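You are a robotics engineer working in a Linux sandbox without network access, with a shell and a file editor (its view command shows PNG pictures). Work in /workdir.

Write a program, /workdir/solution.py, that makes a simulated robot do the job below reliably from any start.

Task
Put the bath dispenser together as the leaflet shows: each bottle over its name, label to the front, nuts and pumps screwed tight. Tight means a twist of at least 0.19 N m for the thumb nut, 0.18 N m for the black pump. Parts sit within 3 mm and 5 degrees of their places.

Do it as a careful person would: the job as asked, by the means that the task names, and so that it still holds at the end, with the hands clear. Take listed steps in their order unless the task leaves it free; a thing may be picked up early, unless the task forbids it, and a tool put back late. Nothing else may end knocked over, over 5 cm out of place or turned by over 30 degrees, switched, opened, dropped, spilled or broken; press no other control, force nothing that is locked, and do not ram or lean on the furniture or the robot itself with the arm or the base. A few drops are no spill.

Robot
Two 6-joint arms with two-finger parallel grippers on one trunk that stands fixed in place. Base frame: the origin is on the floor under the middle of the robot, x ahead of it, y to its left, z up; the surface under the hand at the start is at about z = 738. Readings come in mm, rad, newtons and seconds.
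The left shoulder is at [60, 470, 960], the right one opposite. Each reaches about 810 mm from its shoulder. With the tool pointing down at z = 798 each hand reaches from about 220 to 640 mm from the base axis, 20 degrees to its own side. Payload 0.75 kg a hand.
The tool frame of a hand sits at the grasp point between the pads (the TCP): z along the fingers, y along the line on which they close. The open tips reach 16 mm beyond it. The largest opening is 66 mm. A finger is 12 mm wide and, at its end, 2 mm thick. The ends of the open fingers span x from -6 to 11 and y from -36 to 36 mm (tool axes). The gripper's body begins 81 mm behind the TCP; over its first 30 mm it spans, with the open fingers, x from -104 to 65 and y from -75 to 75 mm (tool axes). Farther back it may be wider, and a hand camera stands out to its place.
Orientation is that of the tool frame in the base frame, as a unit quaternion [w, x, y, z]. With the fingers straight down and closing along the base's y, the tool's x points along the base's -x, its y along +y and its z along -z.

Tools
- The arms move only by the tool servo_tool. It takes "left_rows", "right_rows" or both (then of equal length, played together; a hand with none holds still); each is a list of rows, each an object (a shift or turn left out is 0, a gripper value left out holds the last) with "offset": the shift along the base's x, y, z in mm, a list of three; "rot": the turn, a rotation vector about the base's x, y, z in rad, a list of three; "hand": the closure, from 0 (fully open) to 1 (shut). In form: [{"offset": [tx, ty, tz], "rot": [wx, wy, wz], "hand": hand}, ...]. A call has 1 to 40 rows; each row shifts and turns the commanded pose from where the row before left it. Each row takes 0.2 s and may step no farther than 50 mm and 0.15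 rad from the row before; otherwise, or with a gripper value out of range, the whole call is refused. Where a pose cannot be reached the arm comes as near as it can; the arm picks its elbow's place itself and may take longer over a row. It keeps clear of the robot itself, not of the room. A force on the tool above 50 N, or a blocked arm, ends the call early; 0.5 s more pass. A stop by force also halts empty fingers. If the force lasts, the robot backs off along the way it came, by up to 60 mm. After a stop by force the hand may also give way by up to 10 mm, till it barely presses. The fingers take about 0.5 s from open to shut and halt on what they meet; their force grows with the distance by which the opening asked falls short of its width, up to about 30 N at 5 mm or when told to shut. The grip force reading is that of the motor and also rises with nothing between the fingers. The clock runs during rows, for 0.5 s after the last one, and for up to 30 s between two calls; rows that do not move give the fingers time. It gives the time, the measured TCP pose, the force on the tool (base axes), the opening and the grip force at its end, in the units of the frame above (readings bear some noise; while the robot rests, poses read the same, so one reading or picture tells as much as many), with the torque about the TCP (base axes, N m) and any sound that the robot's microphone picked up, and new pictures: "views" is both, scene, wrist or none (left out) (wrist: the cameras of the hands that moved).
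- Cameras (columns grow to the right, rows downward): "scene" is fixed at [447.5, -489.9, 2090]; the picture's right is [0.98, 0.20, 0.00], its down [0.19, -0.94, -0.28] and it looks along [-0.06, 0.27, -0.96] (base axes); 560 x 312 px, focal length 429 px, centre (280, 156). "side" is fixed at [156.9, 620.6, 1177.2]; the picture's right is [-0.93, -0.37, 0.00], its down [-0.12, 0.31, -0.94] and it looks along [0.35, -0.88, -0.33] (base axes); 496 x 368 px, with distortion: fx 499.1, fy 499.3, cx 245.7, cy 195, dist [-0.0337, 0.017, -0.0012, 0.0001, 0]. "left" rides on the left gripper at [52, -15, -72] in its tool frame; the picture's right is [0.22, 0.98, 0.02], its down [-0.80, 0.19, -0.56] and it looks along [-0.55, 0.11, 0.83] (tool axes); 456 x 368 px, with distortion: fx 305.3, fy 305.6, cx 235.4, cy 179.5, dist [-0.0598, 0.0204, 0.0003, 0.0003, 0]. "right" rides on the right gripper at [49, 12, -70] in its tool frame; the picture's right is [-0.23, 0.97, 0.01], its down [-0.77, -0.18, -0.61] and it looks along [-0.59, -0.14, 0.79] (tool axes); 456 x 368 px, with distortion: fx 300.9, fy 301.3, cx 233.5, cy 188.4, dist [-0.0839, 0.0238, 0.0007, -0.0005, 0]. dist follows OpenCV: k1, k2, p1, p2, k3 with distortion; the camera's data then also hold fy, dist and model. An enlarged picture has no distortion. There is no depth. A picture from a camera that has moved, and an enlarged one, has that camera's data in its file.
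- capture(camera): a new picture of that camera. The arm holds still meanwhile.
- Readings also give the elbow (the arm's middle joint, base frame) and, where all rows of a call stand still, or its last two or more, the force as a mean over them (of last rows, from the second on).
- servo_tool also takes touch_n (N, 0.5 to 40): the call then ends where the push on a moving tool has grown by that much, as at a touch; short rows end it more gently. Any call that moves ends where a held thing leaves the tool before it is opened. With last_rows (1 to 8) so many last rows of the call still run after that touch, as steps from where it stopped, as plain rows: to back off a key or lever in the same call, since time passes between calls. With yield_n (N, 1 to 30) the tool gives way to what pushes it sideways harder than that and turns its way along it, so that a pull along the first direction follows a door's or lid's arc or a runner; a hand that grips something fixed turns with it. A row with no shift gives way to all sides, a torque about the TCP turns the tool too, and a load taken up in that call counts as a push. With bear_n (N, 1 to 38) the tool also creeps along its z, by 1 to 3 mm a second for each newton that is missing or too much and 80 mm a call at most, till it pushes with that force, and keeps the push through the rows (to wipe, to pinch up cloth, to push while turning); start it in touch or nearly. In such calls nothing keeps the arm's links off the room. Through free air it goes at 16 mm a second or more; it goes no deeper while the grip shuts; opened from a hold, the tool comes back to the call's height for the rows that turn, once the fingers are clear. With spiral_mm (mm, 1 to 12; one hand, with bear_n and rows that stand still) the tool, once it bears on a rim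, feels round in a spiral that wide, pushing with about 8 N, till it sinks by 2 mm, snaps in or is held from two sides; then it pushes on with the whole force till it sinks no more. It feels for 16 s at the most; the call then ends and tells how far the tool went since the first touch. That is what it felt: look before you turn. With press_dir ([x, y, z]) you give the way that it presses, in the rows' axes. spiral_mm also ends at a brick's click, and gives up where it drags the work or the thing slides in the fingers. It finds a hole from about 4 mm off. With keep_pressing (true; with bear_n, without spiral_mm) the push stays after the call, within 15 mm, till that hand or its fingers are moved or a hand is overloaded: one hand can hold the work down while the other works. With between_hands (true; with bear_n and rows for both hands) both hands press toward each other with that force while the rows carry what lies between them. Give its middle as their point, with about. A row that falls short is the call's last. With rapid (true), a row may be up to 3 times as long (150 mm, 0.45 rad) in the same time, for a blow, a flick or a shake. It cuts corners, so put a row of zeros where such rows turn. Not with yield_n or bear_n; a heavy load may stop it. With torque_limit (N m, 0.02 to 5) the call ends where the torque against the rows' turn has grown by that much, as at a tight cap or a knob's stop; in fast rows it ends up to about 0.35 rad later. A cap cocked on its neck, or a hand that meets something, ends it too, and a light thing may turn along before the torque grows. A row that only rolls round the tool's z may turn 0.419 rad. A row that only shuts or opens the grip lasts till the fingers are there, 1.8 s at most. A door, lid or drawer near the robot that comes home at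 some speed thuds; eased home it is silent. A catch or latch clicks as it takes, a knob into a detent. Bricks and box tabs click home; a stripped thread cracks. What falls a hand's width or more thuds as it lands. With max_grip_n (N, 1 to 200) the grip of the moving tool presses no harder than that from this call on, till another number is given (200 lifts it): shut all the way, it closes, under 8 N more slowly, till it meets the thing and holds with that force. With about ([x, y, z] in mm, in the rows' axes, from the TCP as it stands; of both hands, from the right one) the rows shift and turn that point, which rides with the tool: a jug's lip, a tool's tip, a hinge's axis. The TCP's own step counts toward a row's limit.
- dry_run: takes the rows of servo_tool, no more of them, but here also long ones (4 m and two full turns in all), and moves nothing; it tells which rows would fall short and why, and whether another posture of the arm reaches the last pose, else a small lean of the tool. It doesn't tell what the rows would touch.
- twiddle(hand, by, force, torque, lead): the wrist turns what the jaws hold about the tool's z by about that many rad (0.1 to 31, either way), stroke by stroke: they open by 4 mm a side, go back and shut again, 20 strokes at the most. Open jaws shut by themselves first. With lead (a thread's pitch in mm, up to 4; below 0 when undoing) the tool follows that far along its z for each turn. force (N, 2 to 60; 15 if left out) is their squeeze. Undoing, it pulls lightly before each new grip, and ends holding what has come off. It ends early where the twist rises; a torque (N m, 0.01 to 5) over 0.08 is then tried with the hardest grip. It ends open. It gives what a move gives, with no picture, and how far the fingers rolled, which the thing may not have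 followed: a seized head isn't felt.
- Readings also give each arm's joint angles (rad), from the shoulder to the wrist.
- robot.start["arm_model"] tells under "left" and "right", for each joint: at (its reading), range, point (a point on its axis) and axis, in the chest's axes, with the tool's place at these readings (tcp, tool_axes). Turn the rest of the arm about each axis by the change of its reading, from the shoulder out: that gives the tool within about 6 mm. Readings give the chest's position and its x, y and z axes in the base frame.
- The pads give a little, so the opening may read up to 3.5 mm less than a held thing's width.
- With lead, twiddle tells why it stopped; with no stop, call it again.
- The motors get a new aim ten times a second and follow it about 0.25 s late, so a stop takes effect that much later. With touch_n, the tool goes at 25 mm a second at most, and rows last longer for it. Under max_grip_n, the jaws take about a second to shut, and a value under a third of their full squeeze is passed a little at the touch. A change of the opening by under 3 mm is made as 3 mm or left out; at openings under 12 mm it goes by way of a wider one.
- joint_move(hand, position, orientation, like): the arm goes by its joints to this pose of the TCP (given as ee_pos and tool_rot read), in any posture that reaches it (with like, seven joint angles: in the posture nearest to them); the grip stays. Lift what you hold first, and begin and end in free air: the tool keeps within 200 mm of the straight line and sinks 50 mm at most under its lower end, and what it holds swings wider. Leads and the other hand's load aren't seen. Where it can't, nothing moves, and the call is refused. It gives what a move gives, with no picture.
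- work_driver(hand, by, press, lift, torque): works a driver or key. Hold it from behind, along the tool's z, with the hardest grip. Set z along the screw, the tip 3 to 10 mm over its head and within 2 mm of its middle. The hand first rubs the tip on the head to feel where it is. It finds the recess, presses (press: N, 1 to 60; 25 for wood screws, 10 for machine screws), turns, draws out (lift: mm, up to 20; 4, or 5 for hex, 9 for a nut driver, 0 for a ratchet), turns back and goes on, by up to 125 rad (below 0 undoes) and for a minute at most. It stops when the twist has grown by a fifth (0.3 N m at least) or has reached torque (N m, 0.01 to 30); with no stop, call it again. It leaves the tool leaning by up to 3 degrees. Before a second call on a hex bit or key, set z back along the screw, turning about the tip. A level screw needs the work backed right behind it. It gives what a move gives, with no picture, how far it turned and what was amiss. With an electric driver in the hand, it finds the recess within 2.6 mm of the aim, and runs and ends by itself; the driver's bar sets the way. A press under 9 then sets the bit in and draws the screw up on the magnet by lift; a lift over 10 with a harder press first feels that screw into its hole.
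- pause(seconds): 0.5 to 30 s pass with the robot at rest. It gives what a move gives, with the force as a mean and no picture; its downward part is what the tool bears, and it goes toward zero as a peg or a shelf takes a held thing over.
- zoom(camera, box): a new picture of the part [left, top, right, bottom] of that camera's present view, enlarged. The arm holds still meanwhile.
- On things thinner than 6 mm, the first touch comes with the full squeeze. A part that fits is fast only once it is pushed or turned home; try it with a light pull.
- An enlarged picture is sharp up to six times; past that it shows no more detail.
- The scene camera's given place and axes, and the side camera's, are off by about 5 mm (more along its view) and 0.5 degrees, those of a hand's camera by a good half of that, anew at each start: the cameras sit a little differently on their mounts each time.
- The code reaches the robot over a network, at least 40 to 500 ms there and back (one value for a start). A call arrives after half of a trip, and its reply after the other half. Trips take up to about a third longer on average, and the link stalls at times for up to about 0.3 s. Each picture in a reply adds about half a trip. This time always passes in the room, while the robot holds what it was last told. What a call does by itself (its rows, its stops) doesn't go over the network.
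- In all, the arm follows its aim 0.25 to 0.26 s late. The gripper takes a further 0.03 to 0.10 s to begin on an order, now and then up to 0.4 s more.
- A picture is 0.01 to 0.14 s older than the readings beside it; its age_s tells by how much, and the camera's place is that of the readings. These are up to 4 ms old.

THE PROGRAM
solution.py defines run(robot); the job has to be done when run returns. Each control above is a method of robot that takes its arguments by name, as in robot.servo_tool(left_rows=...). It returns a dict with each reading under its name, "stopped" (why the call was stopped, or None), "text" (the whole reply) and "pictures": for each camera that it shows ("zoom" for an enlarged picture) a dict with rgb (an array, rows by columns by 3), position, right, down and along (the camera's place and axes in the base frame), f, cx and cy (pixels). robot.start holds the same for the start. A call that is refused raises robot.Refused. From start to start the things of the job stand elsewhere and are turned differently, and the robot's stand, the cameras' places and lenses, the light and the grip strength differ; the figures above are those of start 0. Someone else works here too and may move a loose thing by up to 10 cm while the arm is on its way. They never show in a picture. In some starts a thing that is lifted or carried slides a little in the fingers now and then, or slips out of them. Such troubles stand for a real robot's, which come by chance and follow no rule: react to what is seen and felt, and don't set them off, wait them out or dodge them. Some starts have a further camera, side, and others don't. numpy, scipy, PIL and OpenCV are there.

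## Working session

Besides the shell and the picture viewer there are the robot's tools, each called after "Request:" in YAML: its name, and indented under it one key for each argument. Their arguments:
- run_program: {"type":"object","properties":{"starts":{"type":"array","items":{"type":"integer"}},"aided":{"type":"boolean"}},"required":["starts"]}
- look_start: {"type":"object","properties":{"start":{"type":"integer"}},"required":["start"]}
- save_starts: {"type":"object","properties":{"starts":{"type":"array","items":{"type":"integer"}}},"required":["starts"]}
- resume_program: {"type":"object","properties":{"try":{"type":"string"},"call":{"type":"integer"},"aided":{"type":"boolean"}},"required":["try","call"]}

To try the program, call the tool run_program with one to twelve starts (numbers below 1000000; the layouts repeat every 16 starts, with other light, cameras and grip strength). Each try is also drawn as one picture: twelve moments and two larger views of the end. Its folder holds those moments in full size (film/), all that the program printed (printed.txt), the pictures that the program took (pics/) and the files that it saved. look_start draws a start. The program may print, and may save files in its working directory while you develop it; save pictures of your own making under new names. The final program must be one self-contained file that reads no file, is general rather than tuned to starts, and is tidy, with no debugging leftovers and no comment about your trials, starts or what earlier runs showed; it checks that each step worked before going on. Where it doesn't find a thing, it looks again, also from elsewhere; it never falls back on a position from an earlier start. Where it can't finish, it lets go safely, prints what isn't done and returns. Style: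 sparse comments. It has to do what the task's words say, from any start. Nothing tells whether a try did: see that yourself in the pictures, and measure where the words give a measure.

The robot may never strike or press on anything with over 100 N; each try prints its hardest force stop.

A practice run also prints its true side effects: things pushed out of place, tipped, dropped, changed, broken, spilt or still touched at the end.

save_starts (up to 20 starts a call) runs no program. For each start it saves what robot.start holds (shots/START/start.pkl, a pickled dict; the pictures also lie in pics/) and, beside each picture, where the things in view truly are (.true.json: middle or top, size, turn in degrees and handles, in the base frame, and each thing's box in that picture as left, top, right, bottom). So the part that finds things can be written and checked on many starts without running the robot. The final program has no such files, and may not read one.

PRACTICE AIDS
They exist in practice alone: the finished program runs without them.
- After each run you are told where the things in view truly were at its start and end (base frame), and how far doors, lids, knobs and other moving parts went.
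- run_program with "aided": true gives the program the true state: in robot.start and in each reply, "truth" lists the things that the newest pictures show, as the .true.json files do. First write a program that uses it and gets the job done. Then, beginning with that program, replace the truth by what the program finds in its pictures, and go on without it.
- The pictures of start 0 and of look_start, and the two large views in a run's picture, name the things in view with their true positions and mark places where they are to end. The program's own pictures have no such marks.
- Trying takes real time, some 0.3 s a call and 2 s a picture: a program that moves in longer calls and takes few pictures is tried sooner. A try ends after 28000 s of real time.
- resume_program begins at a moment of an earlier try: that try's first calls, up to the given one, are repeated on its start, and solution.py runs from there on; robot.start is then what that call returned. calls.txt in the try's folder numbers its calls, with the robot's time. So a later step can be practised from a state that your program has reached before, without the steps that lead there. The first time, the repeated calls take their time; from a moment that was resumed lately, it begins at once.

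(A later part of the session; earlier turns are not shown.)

```bash
cd /workdir && wc src/* && cat src/f_arm.py
```

```text
   164    663   4779 src/a_geom.py
   242   1517  12129 src/b_camera.py
   154    946   7470 src/c_shapes.py
    63    476   3433 src/d_vision.py
   251   1668  13679 src/e_find.py
   240   1415  11347 src/f_arm.py
   390   2736  20801 src/g_plan.py
   100    590   5210 src/h_cell.py
   230   1407  11803 src/i_hand.py
   201   1041  10040 src/j_job.py
  2035  12459 100691 total
# ---------------------------------------------------------------- one arm

OPEN, TIP, PAD_X, REACH = 66.0, 16.0, 2.5, 595.0
SHOULDER_JOINT, SHOULDER_STRENGTH = np.eye(6)[1], 12.45  # N m
FINGER = np.array([[[x, y, z] for x in np.linspace(*xs, 5) for y in ys]
                   for z, xs, ys in ((TIP, (-3, 8), (0, 2)), (-50, (-28, 28), (6, 31)))])


def balls(xs, ys, zs, radius):
    return [[x, y, z, radius] for x in xs for y in ys for z in zs]


HAND_BALLS = np.array(
    balls((-12, 15), np.linspace(-64, 64, 9), (-87,), 14) + balls((0,), (0,), range(-115, -221, -21), 33)
    + balls((-92,), (-12, 12), (-118,), 16) + balls((-70, -45), (-12, 12), (-128,), 16)
    + balls((42, 56), (-14, 0, 14), (-80,), 14))


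def fingers(width, shares=(0, 1)):
    one = np.concatenate([FINGER[0] + s * (FINGER[1] - FINGER[0]) for s in shares]) + Y * width / 2
    return np.array([one, one * (1, -1, 1)])


def between(a, b, share):
    return pose(a[:3, 3] + share * (b - a)[:3, 3], rot(share * rotvec(b @ inv(a))) @ a[:3, :3])


class Arm:
    """Moves by true poses, making up for the sag and the friction of the joints."""

    def __init__(self, cell, name):
        self.cell, self.robot, self.name, self.side = cell, cell.robot, name, 1 if name == 'right' else -1
        start = self.robot.start
        self.kin = Kinematics(np.array([60, -470.0 * self.side, 960]))
        self.held = self.grip = None
        self.play = np.zeros(6)
        self.read(start)
        self.optics = start['pictures'][name]
        self.lens = inv(self.kin.as_read(self.q)) @ View(self.optics).given

    def read(self, reply):
        angles = np.array(reply[self.name + '_joint angles'])
        self.q = angles[[0, 1, 3, 4, 5, 6]] * [self.side, 1, 1, self.side, 1, self.side]
        self.rounding = reply[self.name + '_ee_pos'] - self.kin.as_read(self.q)[:3, 3]
        self.width = reply[self.name + '_grip_width']
        self.force = np.array(reply[self.name + '_contact_force'])
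        self.torque = np.array(reply[self.name + '_ft_torque'])
        if self.held:
            self.held.T = self.T @ self.grip

    @property
    def T(self):
        return shifted(self.kin.tool(self.q), self.rounding)

    def wrist(self, T):
        return T[:3, 3] - HAND * T[:3, 2] - self.kin.base[:3, 3]

    def solve(self, T, margin=0.0):
        """Joint angles for a pose, or None."""
        if norm(self.wrist(T)) > REACH - 50 * margin:
            return None
        q = self.kin.joints(T)
        return q if within_limits(q, margin) else None

    def midway(self, a, b, share):
        """The tool's pose on the straight way between two postures, turned the way round that the joints allow."""
        A, B, rough = self.kin.tool(a), self.kin.tool(b), (b - a) @ (1, 0, 0, 0, 0, -1)
        turn = rough + wrap(twist_of(B @ inv(A)) - rough)
        T = between(A, turned(B, -Z * turn, B[:3, 3]), share)
        return turned(T, Z * turn * share, T[:3, 3])

    def pulled_in(self, T, reach=REACH):
        wrist = self.wrist(T)
        excess = norm(wrist[:2]) - np.sqrt(max(reach ** 2 - wrist[2] ** 2, 0))
        return shifted(T, -level(heading(wrist)) * max(excess, 0))

    def leaned_in(self, T, reach):
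        for _ in range(12):
            wrist = self.wrist(T)
            if norm(wrist) > reach:
                T = turned(T, 0.025 * np.cross(level(heading(wrist)), Z), T[:3, 3])
        return self.pulled_in(T, reach)

    def strain(self, T, load=None):
        """By how much the shoulder may be too weak to rise from this pose with its load."""
        load = load or self.held and self.held.at(T @ self.grip)
        if not (load and load.weight):
            return 0.0
        q = self.kin.joints(T)
        far_end = 1.13 * T[:3, 2] + load.weight * (load.place - self.kin.shoulder) / 1000
        moment = 6.86 * np.sin(q[1] + 0.169) + 4.19 * np.sin(q[1] + q[2]) + far_end @ level(q[0])
        return max(moment - SHOULDER_STRENGTH, 0.0)

    def spared(self, T):
        """The pose, tipped a little about the load if a strained shoulder would have to rise for it."""
        for _ in range(12 if self.strain(self.T) else 0):
            if self.kin.joints(T)[1] < self.q[1]:
                T = turned(T, 0.004 * np.cross(Z, level(self.q[0])), (T @ self.grip)[:3, 3])
        return T

    def eased(self, path):
        """The path, pulled in so that a strained shoulder only sinks along it."""
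        eased = [path[-1]]
        for q in path[-2::-1]:
            while q[1] > eased[-1][1] and self.strain(self.kin.tool(q)):
                q = self.kin.joints(shifted(self.kin.tool(q), -3 * level(q[0])))
            eased.append(q)
        return eased[::-1]

    def body(self, q, width):
        """Balls (x, y, z, radius) that cover the fingers, the hand and the forearm."""
        T, elbow, wrist = chain(q + self.kin.bent(q))
        pads = fingers(width, (0, 0.06, 0.13, 0.22, 0.33, 0.47, 0.62, 0.8, 1)).reshape(-1, 3)
        centres = np.r_[apply(T, np.r_[pads, HAND_BALLS[:, :3]]), np.linspace(wrist, elbow, 10)]
        return np.c_[apply(self.kin.base, centres), np.r_[np.zeros(len(pads)), HAND_BALLS[:, 3], np.full(10, 30)]]

    def bulk(self, q):
        """Balls that cover the whole arm."""
        body = self.body(q, self.width)
        return np.r_[body, np.linspace(body[-1] + (0, 0, 0, 25), np.r_[self.kin.shoulder, 55], 8)]

    def aim(self, q):
        return q - [0, 0.015 * np.sin(q[1] + BEND) + 0.006, 0.008, 0, 0, 0] + self.play

    def send(self, rows, **options):
        width = self.width
        for first in range(0, len(rows), 40):
            reply = self.robot.servo_tool(**{self.name + '_rows': rows[first:first + 40]}, **options)
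            for arm in self.cell.arms.values():
                arm.read(reply)
            if reply['stopped']:
                self.play = self.play + self.q - self.aim(self.q)
                break
        if self.held and self.width < 3:
            lost, self.held = self.held, None
            raise Failed(f'the {lost.kind} slipped out of the fingers')
        if self.held and self.width < width - 8:
            raise Failed(f'the {self.held.kind} slid through the fingers')
        return reply

    def rows(self, aims, stride=1):
        poses, rows = [self.kin.as_read(q) for q in aims], []
        for a, b in zip(poses, poses[1:]):
            shift, turn = (b - a)[:3, 3], rotvec(b @ inv(a))
            parts = int(max(norm(shift) / 49, norm(turn) / 0.148) / stride) + 1
            rows += [{'offset': (shift / parts).tolist(), 'rot': (turn / parts).tolist()} for _ in range(parts)]
        return rows

    def follow(self, path, pace=1.0, **options):
        """Goes through a list of joint angles, gently at both ends; returns the last reply."""
        path = np.array([self.q] + list(path))
        poses = [self.kin.as_read(q) for q in path]
        folding = np.abs(np.diff(path[:, 2])) / np.clip(0.1 * path[1:, 2] - 0.02, 0.03, 0.2)
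        run = np.cumsum([0] + [max(norm((b - a)[:3, 3]) / 32, norm(rotvec(b @ inv(a))) / 0.105, fold, 1e-6)
                               for a, b, fold in zip(poses, poses[1:], folding)])
        count = int(np.ceil(run[-1] / pace + np.clip(run[-1] / pace, 1, 2)))
        speeds = np.minimum(3, np.minimum(np.arange(count), np.arange(count)[::-1]) + 1)
        marks = np.cumsum(speeds) / speeds.sum() * run[-1]
        aims, last = [self.aim(self.q)], self.q
        burden = 1 + 0.046 * self.held.weight if self.held else 1
        friction = np.array([0.001, 2.9e-5 * self.lever() * burden, 0.005, 0.002, 0.002, 0.002])
        for q in np.array([np.interp(marks, run, column) for column in path.T]).T:
            self.play, last = np.clip(self.play + 16 * (q - last), -friction, friction), q
            aims.append(self.aim(q))
        if pace > 1:
            options['rapid'] = True
        return self.send(self.rows(aims, 3 if pace > 1 else 1), **options)

    def go(self, path, pace):
        """Goes through free air. Friction in the joints can pass for a push, so it goes on slower after a stop."""
        for tried in range(4):
            before = self.T
            if not self.follow(path, pace)['stopped']:
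                return
            if tried and norm((self.T - before)[:3, 3]) < 4:
                break
            path, pace = path[np.argmin(norm(path - self.q)):], 0.45 * min(pace, 1)
        raise Failed('the arm was stopped on its way')

    def line(self, a, b):
        count = int(max(norm((b - a)[:3, 3]) / 10, norm(rotvec(b @ inv(a))) / 0.08)) + 1
        return [self.kin.joints(self.pulled_in(between(a, b, (i + 1) / count))) for i in range(count)]

    def slide(self, T, pace=0.4):
        self.go(self.line(self.kin.tool(self.q), shifted(T, -self.rounding)), pace)

    def lever(self):
        return norm((self.T[:3, 3] - self.kin.shoulder)[:2])

    def raised(self, T, by):
        """The pose from which the shoulder alone lowers the tool to T."""
        return self.kin.tool(self.kin.joints(T) - SHOULDER_JOINT * by / self.lever())

    def settle(self, T, tolerance=1.0, points=((PAD_X, 0, TIP),), slack=1.5):
        """Corrects the pose till the given points of the tool are where T puts them."""
        wanted, owed = T, 0.0
        for tried in range(10):
            T = self.spared(wanted)
            error = apply(T, points) - apply(self.T, points)
            aside, rise = max(norm(error[:, :2]).max(), 40 * norm(rotvec(T @ inv(self.T)))), error[:, 2].mean()
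            trace('settle %.1f %.1f' % (aside, rise))  #D
            if aside < tolerance * (1 + 0.08 * tried) and abs(rise) < slack:
                return
            owed = max(owed - rise, 0) if tried else 0
            if owed > 14:
                self.play[1] += owed / self.lever()
                raise Failed('something is under the hand')
            self.slide(shifted(T, -Z * rise * (abs(rise) < 0.6 * slack)))

    def lower(self, z, press=9.0):
        """Sinks by the shoulder alone till the tool is at height z or bears on something."""
        owed = 0.0
        while owed < press and self.T[2, 3] > z:
            before = self.T[2, 3]
            step = np.clip(before - z + 1.5, 4, 8)
            self.follow([self.q + SHOULDER_JOINT * step / self.lever()], 0.2)
            owed = max(owed + step - before + self.T[2, 3], 0)
            trace('lower %.1f owed %.1f' % (self.T[2, 3] - z, owed), self.force)  #D
        self.play[1] += owed / self.lever()
        return self.T[2, 3] <= z

    def shut(self):
        self.send([{'hand': 1.0}])

    def open(self, width=OPEN):
        return self.send([{'hand': float(np.clip(1 - width / OPEN, 0, 1))}])

    def picture(self, points=None, margin=12):
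        """An undistorted picture, enlarged to the given points, with the fingers masked."""
        size = np.array(self.optics['rgb'].shape[1::-1], float)
        box = np.r_[0, 0, size]
        if points is not None:
            plain = View(self.optics)
            plain.T = self.T @ self.kin.mount @ self.lens
            box = plain.box_around(points, margin)
        view = View(self.robot.zoom(camera=self.name, box=box.tolist())['pictures']['zoom'], self)
        view.T = self.kin.camera(self.q, view.given)
        for finger in fingers(self.width - 2, (-0.015, 1)):
            view.cover(apply(self.T, finger))
        return view
```

```bash
cd /workdir && cat src/i_hand.py src/j_job.py
```

```text
# ---------------------------------------------------------------- handling parts

PLATE_ENDS = (-STUD_X, 0, 0), (STUD_X, 0, 0)
# For a part and what takes it: the heights above its seat at which it has to pass an edge, and the points that must fit.
ENTRIES = {
    ('bottle', 'stand'): [(SLAB_TOP - FLOOR, [(25, 25, 0), (-25, -25, 0)])],
    ('plate', 'stand'): [(FLOOR + NECK_TOP - POST_TOP, PLATE_ENDS), (STUD_TOP - POST_TOP, PLATE_ENDS)],
    ('nut', 'stand'): [(STUD_TOP - NUT_SET, [(0, 0, 0)])],
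    ('pump', 'bottle'): [(NECK_TOP - PUMP_SET + TUBE, [(0, 0, -TUBE)]), (NECK_TOP - PUMP_SET, [(0, 0, 0)])],
    ('pump', 'block'): [(TUBE, [(0, 0, -TUBE)])]}
PECKS = np.r_[np.zeros((2, 3)), 1.5 * level(np.arange(5) * 0.8 * PI), 3 * level(np.arange(7) * 6 * PI / 7)]
SWINGS = 0.05, 0.12, 0.2, 0.3, 0.42, 0.56
LEAD, PACE = dict(nut=1.0, pump=2.8), dict(nut=1.0, pump=0.35)
SNUG, TIGHT = 0.09, 0.26  # N m


class Handler(Cell):
    def host_of(self, part, T):
        """The thing in or on which a part at this pose sits."""
        for kind, (x, y) in ('bottle', (9, 9)), ('stand', (140, 45)), ('block', (115, 35)):
            for thing in self.every(kind):
                u, v, w = np.abs(thing.local(T[:3, 3]))
                if u < x and v < y and w > 8 and (kind != 'bottle' or part.kind == 'pump'):
                    return thing
        return None

    def riders(self, thing):
        loose = self.besides(thing, *[arm.held for arm in self.arms.values()])
        return [rider for t in loose if self.host_of(t, t.T) is thing for rider in [t] + self.riders(t)]

    def locate(self, thing, views, spread=None, guesses=(), pivot=None, least=None):
        """Corrects the pose of a thing and its riders; tells whether the views show it there or at one of the guesses."""
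        best, riders = None, self.riders(thing)
        if spread is None:
            spread, pivot = (STANDING, None) if tilt_of(thing.T) < 0.008 else (LOOSE, pose(thing.middle()))
        least = least or (0.33 if thing.kind == 'bottle' else 0.42)
        for T in [thing.T, *guesses]:
            trial = thing.at(T)
            others = self.besides(thing, *riders) + [t.at(T @ inv(thing.T) @ t.T) for t in riders]
            share, count = fit(trial, views, others, spread, pivot)
            trace('  fit', thing.kind, share, count, rel(thing.T, trial.T))  #D
            if count > 25 and share > least:
                least, best = share + (0.065 if T is thing.T else 0.02), trial.T
            if least > 0.8:
                break
        trace('locate', thing.kind, least - 0.065, 'LOST' if best is None else rel(thing.T, best))  #D
        if best is not None:
            for rider in riders:
                rider.T = best @ inv(thing.T) @ rider.T
            thing.T = best
        return best is not None

    def look(self, arm, thing, margin=12, **options):
        points = thing.surface()
        views = [arm.picture(points, margin), self.from_above(points)]
        found = self.locate(thing, views, **options)
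        if found and thing.kind == 'bottle':
            thing.signs += label_signs(thing, views, self.besides(thing))
        return found

    def look_at_load(self, arm):
        """Sees how the part sits in the fingers, where it may have slid or swung down."""
        part, pivot = arm.held, arm.T @ pose((PAD_X, 0, TIP - 3))
        slides = [shifted(part.T, -Z * by) for by in (4, 8, 12, 17, 23, 30, 38)]
        slides = [T for T in slides if part.at(T).distance(pivot[None, :3, 3]) < 4]
        swings = [turned(part.T, by * pivot[:3, 1], pivot[:3, 3]) for by in np.outer(SWINGS, (-1, 1)).flat]
        if not self.look(arm, part, spread=IN_HAND, guesses=slides + swings, pivot=pivot):
            raise Failed(f'the {part.kind} does not sit well in the fingers')
        arm.grip = inv(arm.T) @ part.T

    def look_at_host(self, arm, host):
        if host.kind == 'bottle':
            self.look_at_host(arm, self.host_of(host, host.T))
        elif not self.look(arm, host, least=0.3):
            raise Failed(f'the {host.kind} has moved')

    def take(self, arm, grasp, part):
        self.travel(arm, backed_off(part.T @ grasp.T))
        arm.open(grasp.opening)
        for _ in range(2):
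            if not self.look(arm, part):
                raise Failed(f'the {part.kind} is not where it was')
            T = part.T @ grasp.T
            if arm.T[2, 3] > T[2, 3] + 30:
                arm.slide(backed_off(T, 20))
        arm.settle(backed_off(T, 14 if grasp.in_hole else 8), 2, slack=4)
        if apply(T, fingers(0))[..., 2].min() < self.table + 1.5:
            arm.settle(arm.raised(T, 4), 1.2, slack=2.5)
            arm.lower(T[2, 3] - 5, 3)
        else:
            arm.settle(T, 1.2)
        arm.shut()
        trace('gripped', part.kind, arm.width, grasp.width, rel(T, arm.T))  #D
        if abs(arm.width + 1.5 - grasp.width) > 5:
            raise Failed(f'the fingers missed the {part.kind}')
        arm.held, arm.grip = part, inv(grasp.T)
        arm.grip[::2, 3] = (inv(arm.T) @ part.T)[::2, 3]

    def drag(self, arm, grasp, spot):
        part, rest = arm.held, self.every('rest')[0]
        pulled_along = spot @ inv(part.T) @ rest.T
        arm.slide(shifted(spot @ inv(arm.grip), Z), 0.15)
        self.let_go(arm)
        part.T = pose(np.r_[part.place[:2], spot[2, 3]], rot(Z * yaw_of(part.T)))
        if not self.look(arm, part, guesses=[turned(part.T, Z * by, (spot @ grasp.T)[:3, 3]) for by in (-0.04, 0.04)]):
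            raise Failed('the plate did not follow')
        self.look(arm, rest, guesses=[pulled_along], least=0.3)

    def lift(self, arm, grasp):
        if arm.held.kind == 'bottle' and arm.strain(arm.T):
            trace('HAUL', arm.strain(arm.T), self.haul(arm))  #D
            arm.slide(shifted(arm.T, self.haul(arm) + 4 * Z), 0.3)
        arm.slide(shifted(arm.T, Z * grasp.lift), 0.3)
        self.look_at_load(arm)

    def put(self, arm, grasp, spot):
        part, host = arm.held, self.host_of(arm.held, spot)
        entries = ENTRIES.get((part.kind, host.kind), []) if host else []
        seat = inv(host.T) @ spot if host else spot

        def tool(height):
            T = shifted(host.T @ seat if host else seat, Z * height) @ inv(arm.grip)
            if arm.solve(T, -0.04) is not None:
                return T
            if host:
                raise Failed(f'the {part.kind} cannot be set down as it is held')
            return shifted(spot @ grasp.T, Z * height)

        self.travel(arm, tool(grasp.lift + 4))
        for height, points in entries:
            for aside in PECKS:
                self.look_at_load(arm)
                self.look_at_host(arm, host)
                T = shifted(tool(height * part.scale), aside)
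                arm.settle(arm.raised(T, 6), 0.8, apply(arm.grip, np.array(points) * part.scale), 2.5)
                passed = arm.lower(T[2, 3] - min(height / 2, 4))
                trace('PECK', part.kind, height, aside[:2], passed, rel(T @ arm.grip, part.T))  #D
                if passed:
                    break
                arm.slide(arm.spared(shifted(arm.T, 9 * Z)), 0.25)
            else:
                raise Failed(f'the {part.kind} does not go in')
            if height > TUBE:
                arm.slide(tool((height - TUBE + 14) * part.scale), 0.25)
        if entries:
            if arm.T[2, 3] > tool(8)[2, 3]:
                arm.slide(arm.spared(tool(4)), 0.2)
        else:
            self.look_at_load(arm)
            arm.settle(arm.raised(tool(0), 14), 3, slack=4)
        arm.lower(tool(0)[2, 3] - 12, 6)
        trace('SEATED', part.kind, rel(tool(0) @ arm.grip, part.T))  #D
        resting = host.T @ seat if host else shifted(spot, (part.middle() - part.at(spot).middle()) * (X + Y))
        self.let_go(arm)
        caught, part.T = [part.T] * int(part.place[2] > resting[2, 3] + 3), resting
        if not self.look(arm, part, guesses=caught):
            raise Failed(f'the {part.kind} did not stay as it was put')

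    def let_go(self, arm):
        arm.follow([arm.q])
        arm.held = None
        arm.open(arm.width + 16)
        arm.slide(backed_off(arm.T))

    def grip_round(self, arm, part, yaw, lean, views):
        """Takes a new grip on a seated nut or pump, from just above it."""
        before = part.T
        views = views + [arm.picture(part.core())]
        if not self.locate(part, views, np.array([3, 3, 1, 0.0005, 0.0005, 0.2 * (part.kind == 'pump'), 0])):
            raise Failed(f'the {part.kind} has left its thread')
        if norm((part.T - before)[:2, 3]) > 2.5:
            seen = part.T
            self.look_at_host(arm, self.host_of(part, before))
            part.T = seen
        grasp = round_grasp(part, yaw, lean)
        T = pose(part.place) @ grasp.T
        if arm.T[2, 3] > T[2, 3] + 20:
            arm.slide(backed_off(T, 5), 0.7)
        arm.settle(T, slack=1.2)
        arm.shut()
        if abs(arm.width + 1.5 - grasp.width) > 4:
            raise Failed(f'the fingers missed the {part.kind}')

    def stroke(self, arm, part, span, pace, limit):
        """Turns the gripped part clockwise; returns the angle, and whether the twist reached the limit."""
        start, centre = arm.kin.tool(arm.q), part.place

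        def screwed(T, angle):
            return shifted(turned(T, -Z * angle, centre), -Z * LEAD[part.kind] * angle / (2 * PI))

        path = [arm.kin.joints(shifted(screwed(start, angle), -Z)) for angle in np.linspace(0, span, int(span / 0.08) + 2)[1:]]
        stop = arm.follow(path, pace, torque_limit=limit)['stopped']
        angle = wrap(yaw_of(start @ inv(arm.T)) - span / 2) + span / 2
        trace('stroke', part.kind, arm.name, '%.0f of %.0f' % (np.degrees(angle), np.degrees(span)), limit, bool(stop), 'tw', arm.torque[2], 'w', arm.width, arm.force, apply(arm.T @ inv(start), centre) - centre, 'z', self.stand.local(centre)[2])  #D
        part.T = screwed(part.T, angle)
        return angle, 'torque' in (stop or '')

    def screw(self, part):
        """Runs the part down in long strokes, then tightens it in slow ones till two in a row meet the full twist."""
        sweeps, opening = self.sweeps(part), round_grasp(part, 0, 0).opening
        arm, last, views = None, None, []
        snug, slow, firm, total = SNUG, 0, 0, 0.0
        for _ in range(70):
            now, lean, yaws = self.next_stroke(part, sweeps, arm)
            yaws = yaws[:44]
            if part.kind == 'nut' and last == (now, lean):
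                back = np.linspace(yaws[0] - angle, yaws[0], int(abs(angle) / 0.1) + 2)
                arm.go([arm.kin.joints(pose(part.place + 5 * Z) @ round_grasp(part, yaw, lean).T) for yaw in back], 2)
            else:
                if arm:
                    arm.slide(backed_off(arm.T), 0.7)
                arm, last = now, (now, lean)
                self.travel(arm, backed_off(pose(part.place) @ round_grasp(part, yaws[0], lean).T))
                if abs(arm.width - opening) > 3:
                    arm.open(opening)
            self.grip_round(arm, part, yaws[0], lean, views)
            span = yaws[0] - yaws[-1]
            angle, met = self.stroke(arm, part, *((min(span, 0.45), 0.115, TIGHT) if slow else (span, PACE[part.kind], snug)))
            arm.open(opening)
            total += angle
            firm = firm + 1 if slow and met else 0
            if firm == 2 or total * LEAD[part.kind] > 2 * PI * 10:
                break
            snug += 0.03 * (slow == 1 and not met)
            slow = 3 if met else max(slow - 1, 0)
            views = [arm.picture(part.core())]
        arm.slide(backed_off(arm.T))
        trace('SCREWED', part.kind, firm, total / 2 / PI, self.stand.local(part.place))  #D
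        if firm < 2:
            raise Failed(f'the {part.kind} does not get tight')
# ---------------------------------------------------------------- the job

ORDER = ['bottle'] * 3 + ['plate'] + ['nut'] * 2 + ['pump'] * 3


class Job(Handler):
    def __init__(self, robot):
        super().__init__(robot)
        self.stand, self.reference, self.done = None, None, []

    def survey(self):
        """Finds everything; returns the bottles in the order of their name tags."""
        views = self.calibrate()
        self.reference = overview = self.overview()
        self.things = find_all(overview, views, self.table)
        self.stand, bottles = self.things[0], self.every('bottle')
        if self.stand.T[0, 1] < 0:
            self.stand.T = self.stand.T @ pose(R=rot(Z * PI))
        for thing in self.things:
            thing.hue = hue_of(thing, overview)
        for bottle in bottles:
            bottle.signs += label_signs(bottle, [overview] + views, self.besides(bottle))
        return [bottles[i] for i in assign([self.tag(x, views) for x in (-PITCH, 0, PITCH)], [t.hue for t in bottles])]

    def front_view(self, thing, T, middle, half):
        corners = middle + np.array([[u, 0, v] for u in (-1, 0, 1) for v in (-1, 0, 1)]) * half
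        return self.view_of(thing, thing.at(T).point(corners), -T[:3, 1])

    def tag(self, x, views):
        for _ in range(2):
            found = tag_hues(self.stand, x, filter(None, views), self.besides(self.stand))
            if found:
                return np.median(found, axis=0)
            views = [self.front_view(self.stand, self.stand.T, (x, -46, 25), (24, 0, 12))]
        return np.full(3, np.nan)

    def face(self, bottle, surely):
        """Turns the bottle's frame so that the label is its front; looks at its sides while in doubt."""
        unseen = [0, 1, 2, 3]
        while unseen and (surely or np.diff(np.sort(bottle.signs))[-1] < 0.25):
            quarter = max(unseen, key=lambda i: bottle.signs[i])
            unseen.remove(quarter)
            view = self.front_view(bottle, bottle.T @ pose(R=rot(Z * quarter * PI / 2)), (0, -25, 66), (14, 0, 28))
            if view:
                signs = label_signs(bottle, [view], self.besides(bottle))
                bottle.signs = np.clip(bottle.signs, -1, 1) + signs
                surely = surely and signs[quarter] < 0
            trace('face', quarter, bool(view), bottle.signs)  #D
        quarter = int(bottle.signs.argmax())
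        bottle.T, bottle.signs = bottle.T @ pose(R=rot(Z * quarter * PI / 2)), np.roll(bottle.signs, -quarter)

    def searches(self, part, overview):
        """Views in which to seek a part, the parts of them that count, and the heights at which it may be."""
        last_seen = part.place
        yield overview, changed(self.reference, overview, [part.surface(), part.at(part.noted).surface()]), (0, 40, 80, 120)
        yield overview, overview, (0, 120)
        patch = np.array([[x, y, self.table + 5] for x in range(-120, 121, 40) for y in range(-120, 121, 40)])
        for spot in sorted(itertools.product((330, 560), range(-440, 441, 220), (0,)), key=lambda p: norm(p - last_seen))[:6]:
            for side in -1, 1:
                view = self.view_of(part, patch + spot, np.array([-0.1, 0.4 * side, 1]))
                if view:
                    yield view, view, (0, 40)

    def seek(self, part, overview, others):
        """Finds a part that has moved or fallen, and makes sure of its pose from close by."""
        tracker, best = Tracker(part, others, self.table), (0.0, part.T)
        for view, searched, heights in self.searches(part, overview):
            for lead in itertools.islice(tracker.leads(view, searched, heights), 3 if view is overview else 1):
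                believed, part.T = part.T, lead[0].T
                points = np.concatenate([thing.core()[::9] for thing in lead[:4]])
                views = [view, *filter(None, [self.view_of(part, points, np.array([-0.5, side, 1])) for side in (-0.6, 0.6)])]
                part.T = believed
                if len(views) > 1:
                    best = max(best, tracker.settled(lead, views), key=lambda pair: pair[0])
                    trace('REFOUND', part.kind, best[0], len(views), part.at(best[1]).middle(), np.degrees(tilt_of(best[1])), tracker.gap(part.at(best[1]))); note(part, best[1], lead, views, others)  #D
                if best[0] > 0.5:
                    break
            if best[0] > 0.37:
                part.T, part.signs = best[1], np.zeros(4)
                return
        raise Failed(f'the {part.kind} cannot be found')

    def refresh(self, suspect=None):
        """Checks from above that the loose things are where they were, and finds those that are not."""
        def strayed(thing):
            now, before = thing.at(thing.T), thing.at(thing.T)
            (share, count), (former, _) = [fit(t, [view], self.besides(thing), STANDING)
                                           for t, view in ((now, overview), (before, self.reference))]
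            trace('check', thing.kind, share, former, rel(thing.T, now.T))  #D
            return count > 25 and (share < max(0.75 * former, 0.22) or norm(now.surface() - thing.surface()).max() > 4)

        overview = self.overview()
        for host in self.every('stand') + self.every('block'):
            variants = [host.at(pose(Z * host.place[2], rot(Z * by) @ host.T[:3, :3])) for by in np.arange(-0.6, 0.6, 0.025)]
            found = Finder(overview, self.table).search(variants, 4) if strayed(host) else []
            self.locate(host, [overview], guesses=[t.T for _, t in found], least=0.25)
        lost = [t for t in self.besides(*self.done) if t is suspect or t.kind in LIFT and strayed(t)]
        for part in list(lost):
            self.seek(part, overview, self.besides(*lost))
            lost.remove(part)
        self.reference = overview
        for thing in self.things:
            thing.noted, self.farthest = thing.T, max(self.farthest, thing.surface()[:, 0].max())

    def seat(self, spot):
        return pose(self.stand.point(spot), self.stand.T[:3, :3])

    def sits(self, part, spot):
        off = inv(self.seat(spot)) @ part.T
        turn = wrap(yaw_of(off), dict(bottle=2 * PI, plate=PI).get(part.kind, 1e-3))
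        height = off[2, 3] if part.kind not in LEAD else max(off[2, 3], min(off[2, 3] + 7, 0))
        return np.hypot(norm(off[:2, 3]), height) < 3 and max(tilt_of(off), abs(turn)) < np.radians(4.5)

    def carry(self, part, way):
        """One leg; after trouble, what is still held goes back to where it came from."""
        arm, grasp = way.arm, way.grasp
        self.take(arm, grasp, part)
        if not grasp.lift:
            return self.drag(arm, grasp, way.end)
        origin = part.T
        try:
            self.lift(arm, grasp)
            self.put(arm, grasp, way.end)
        except Failed as trouble:
            trace('TROUBLE in carry', trouble)  #D
            if arm.held:
                self.put(arm, grasp, origin)
            raise

    def release(self):
        """Sets down what is still held and takes the hands off."""
        for arm in self.arms.values():
            with contextlib.suppress(Failed, self.robot.Refused):
                if arm.held:
                    arm.lower(self.table)
            with contextlib.suppress(Failed, self.robot.Refused):
                if arm.held or arm.T[2, 3] < self.table + 200:
                    self.let_go(arm)

    def bring(self, part, plan):
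        """Carries a part till the plan has no further leg; after trouble it looks at everything anew."""
        stale, suspect = True, None
        for _ in range(12):
            try:
                if stale:
                    self.refresh(suspect)
                way = plan()
                if way is None:
                    return
                trace('LEG', part.kind, way.arm.name, 'lean', np.degrees(way.grasp.lean), 'w', way.grasp.width, apply(way.grasp.T, (PAD_X, 0, 13)), part.place, way.end[:3, 3], 'tilt', np.degrees([tilt_of(part.T), tilt_of(way.end)]).round(), 'margin', self.margin)  #D
                self.carry(part, way)
                stale = False
            except (Failed, self.robot.Refused) as trouble:
                print('Trying again:', trouble)
                trace('TROUBLE', trouble); spy(part.place, 100)  #D
                self.release()
                stale, suspect = True, part
        raise Failed(f'the {part.kind} could not be fitted')

    def make_way(self, nut, part, spot):
        def plan():
            return self.next_leg(nut, None) if self.hemmed_in(nut, part, self.seat(spot)) else None

        if plan():
            self.bring(nut, plan)

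    def install(self, part, spot):
        def plan():
            if part.kind == 'bottle':
                self.face(part, self.sits(part, spot))
            if not self.sits(part, spot):
                return self.next_leg(part, self.seat(spot))
            if part.kind in LEAD:
                self.screw(part)

        for nut in self.every('nut') if part.kind not in LEAD else []:
            self.make_way(nut, part, spot)
        self.bring(part, plan)
        self.done.append(part)

    def assemble(self):
        for bottle, x in zip(self.survey(), (-PITCH, 0, PITCH)):
            self.install(bottle, (x, 0, FLOOR))
        self.install(self.every('plate')[0], (0, 0, POST_TOP))
        for nut, x in zip(sorted(self.every('nut'), key=lambda t: t.place[0]), (-STUD_X, STUD_X)):
            self.install(nut, (x, 0, NUT_SET))
        for pump, x in zip(sorted(self.every('pump'), key=lambda t: t.place[0]), (-PITCH, 0, PITCH)):
            self.install(pump, (x, 0, FLOOR + PUMP_SET))


def run(robot):
    job = Job(robot)
    try:
        job.assemble()
        print('The dispenser is assembled.')
    except (Failed, robot.Refused) as trouble:
        print(f'Not done: {trouble}. Still to be fitted:', ', '.join(ORDER[len(job.done):]))
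        job.release()
    for arm in job.arms.values():
        with contextlib.suppress(Failed, robot.Refused):
            job.park(arm)
```

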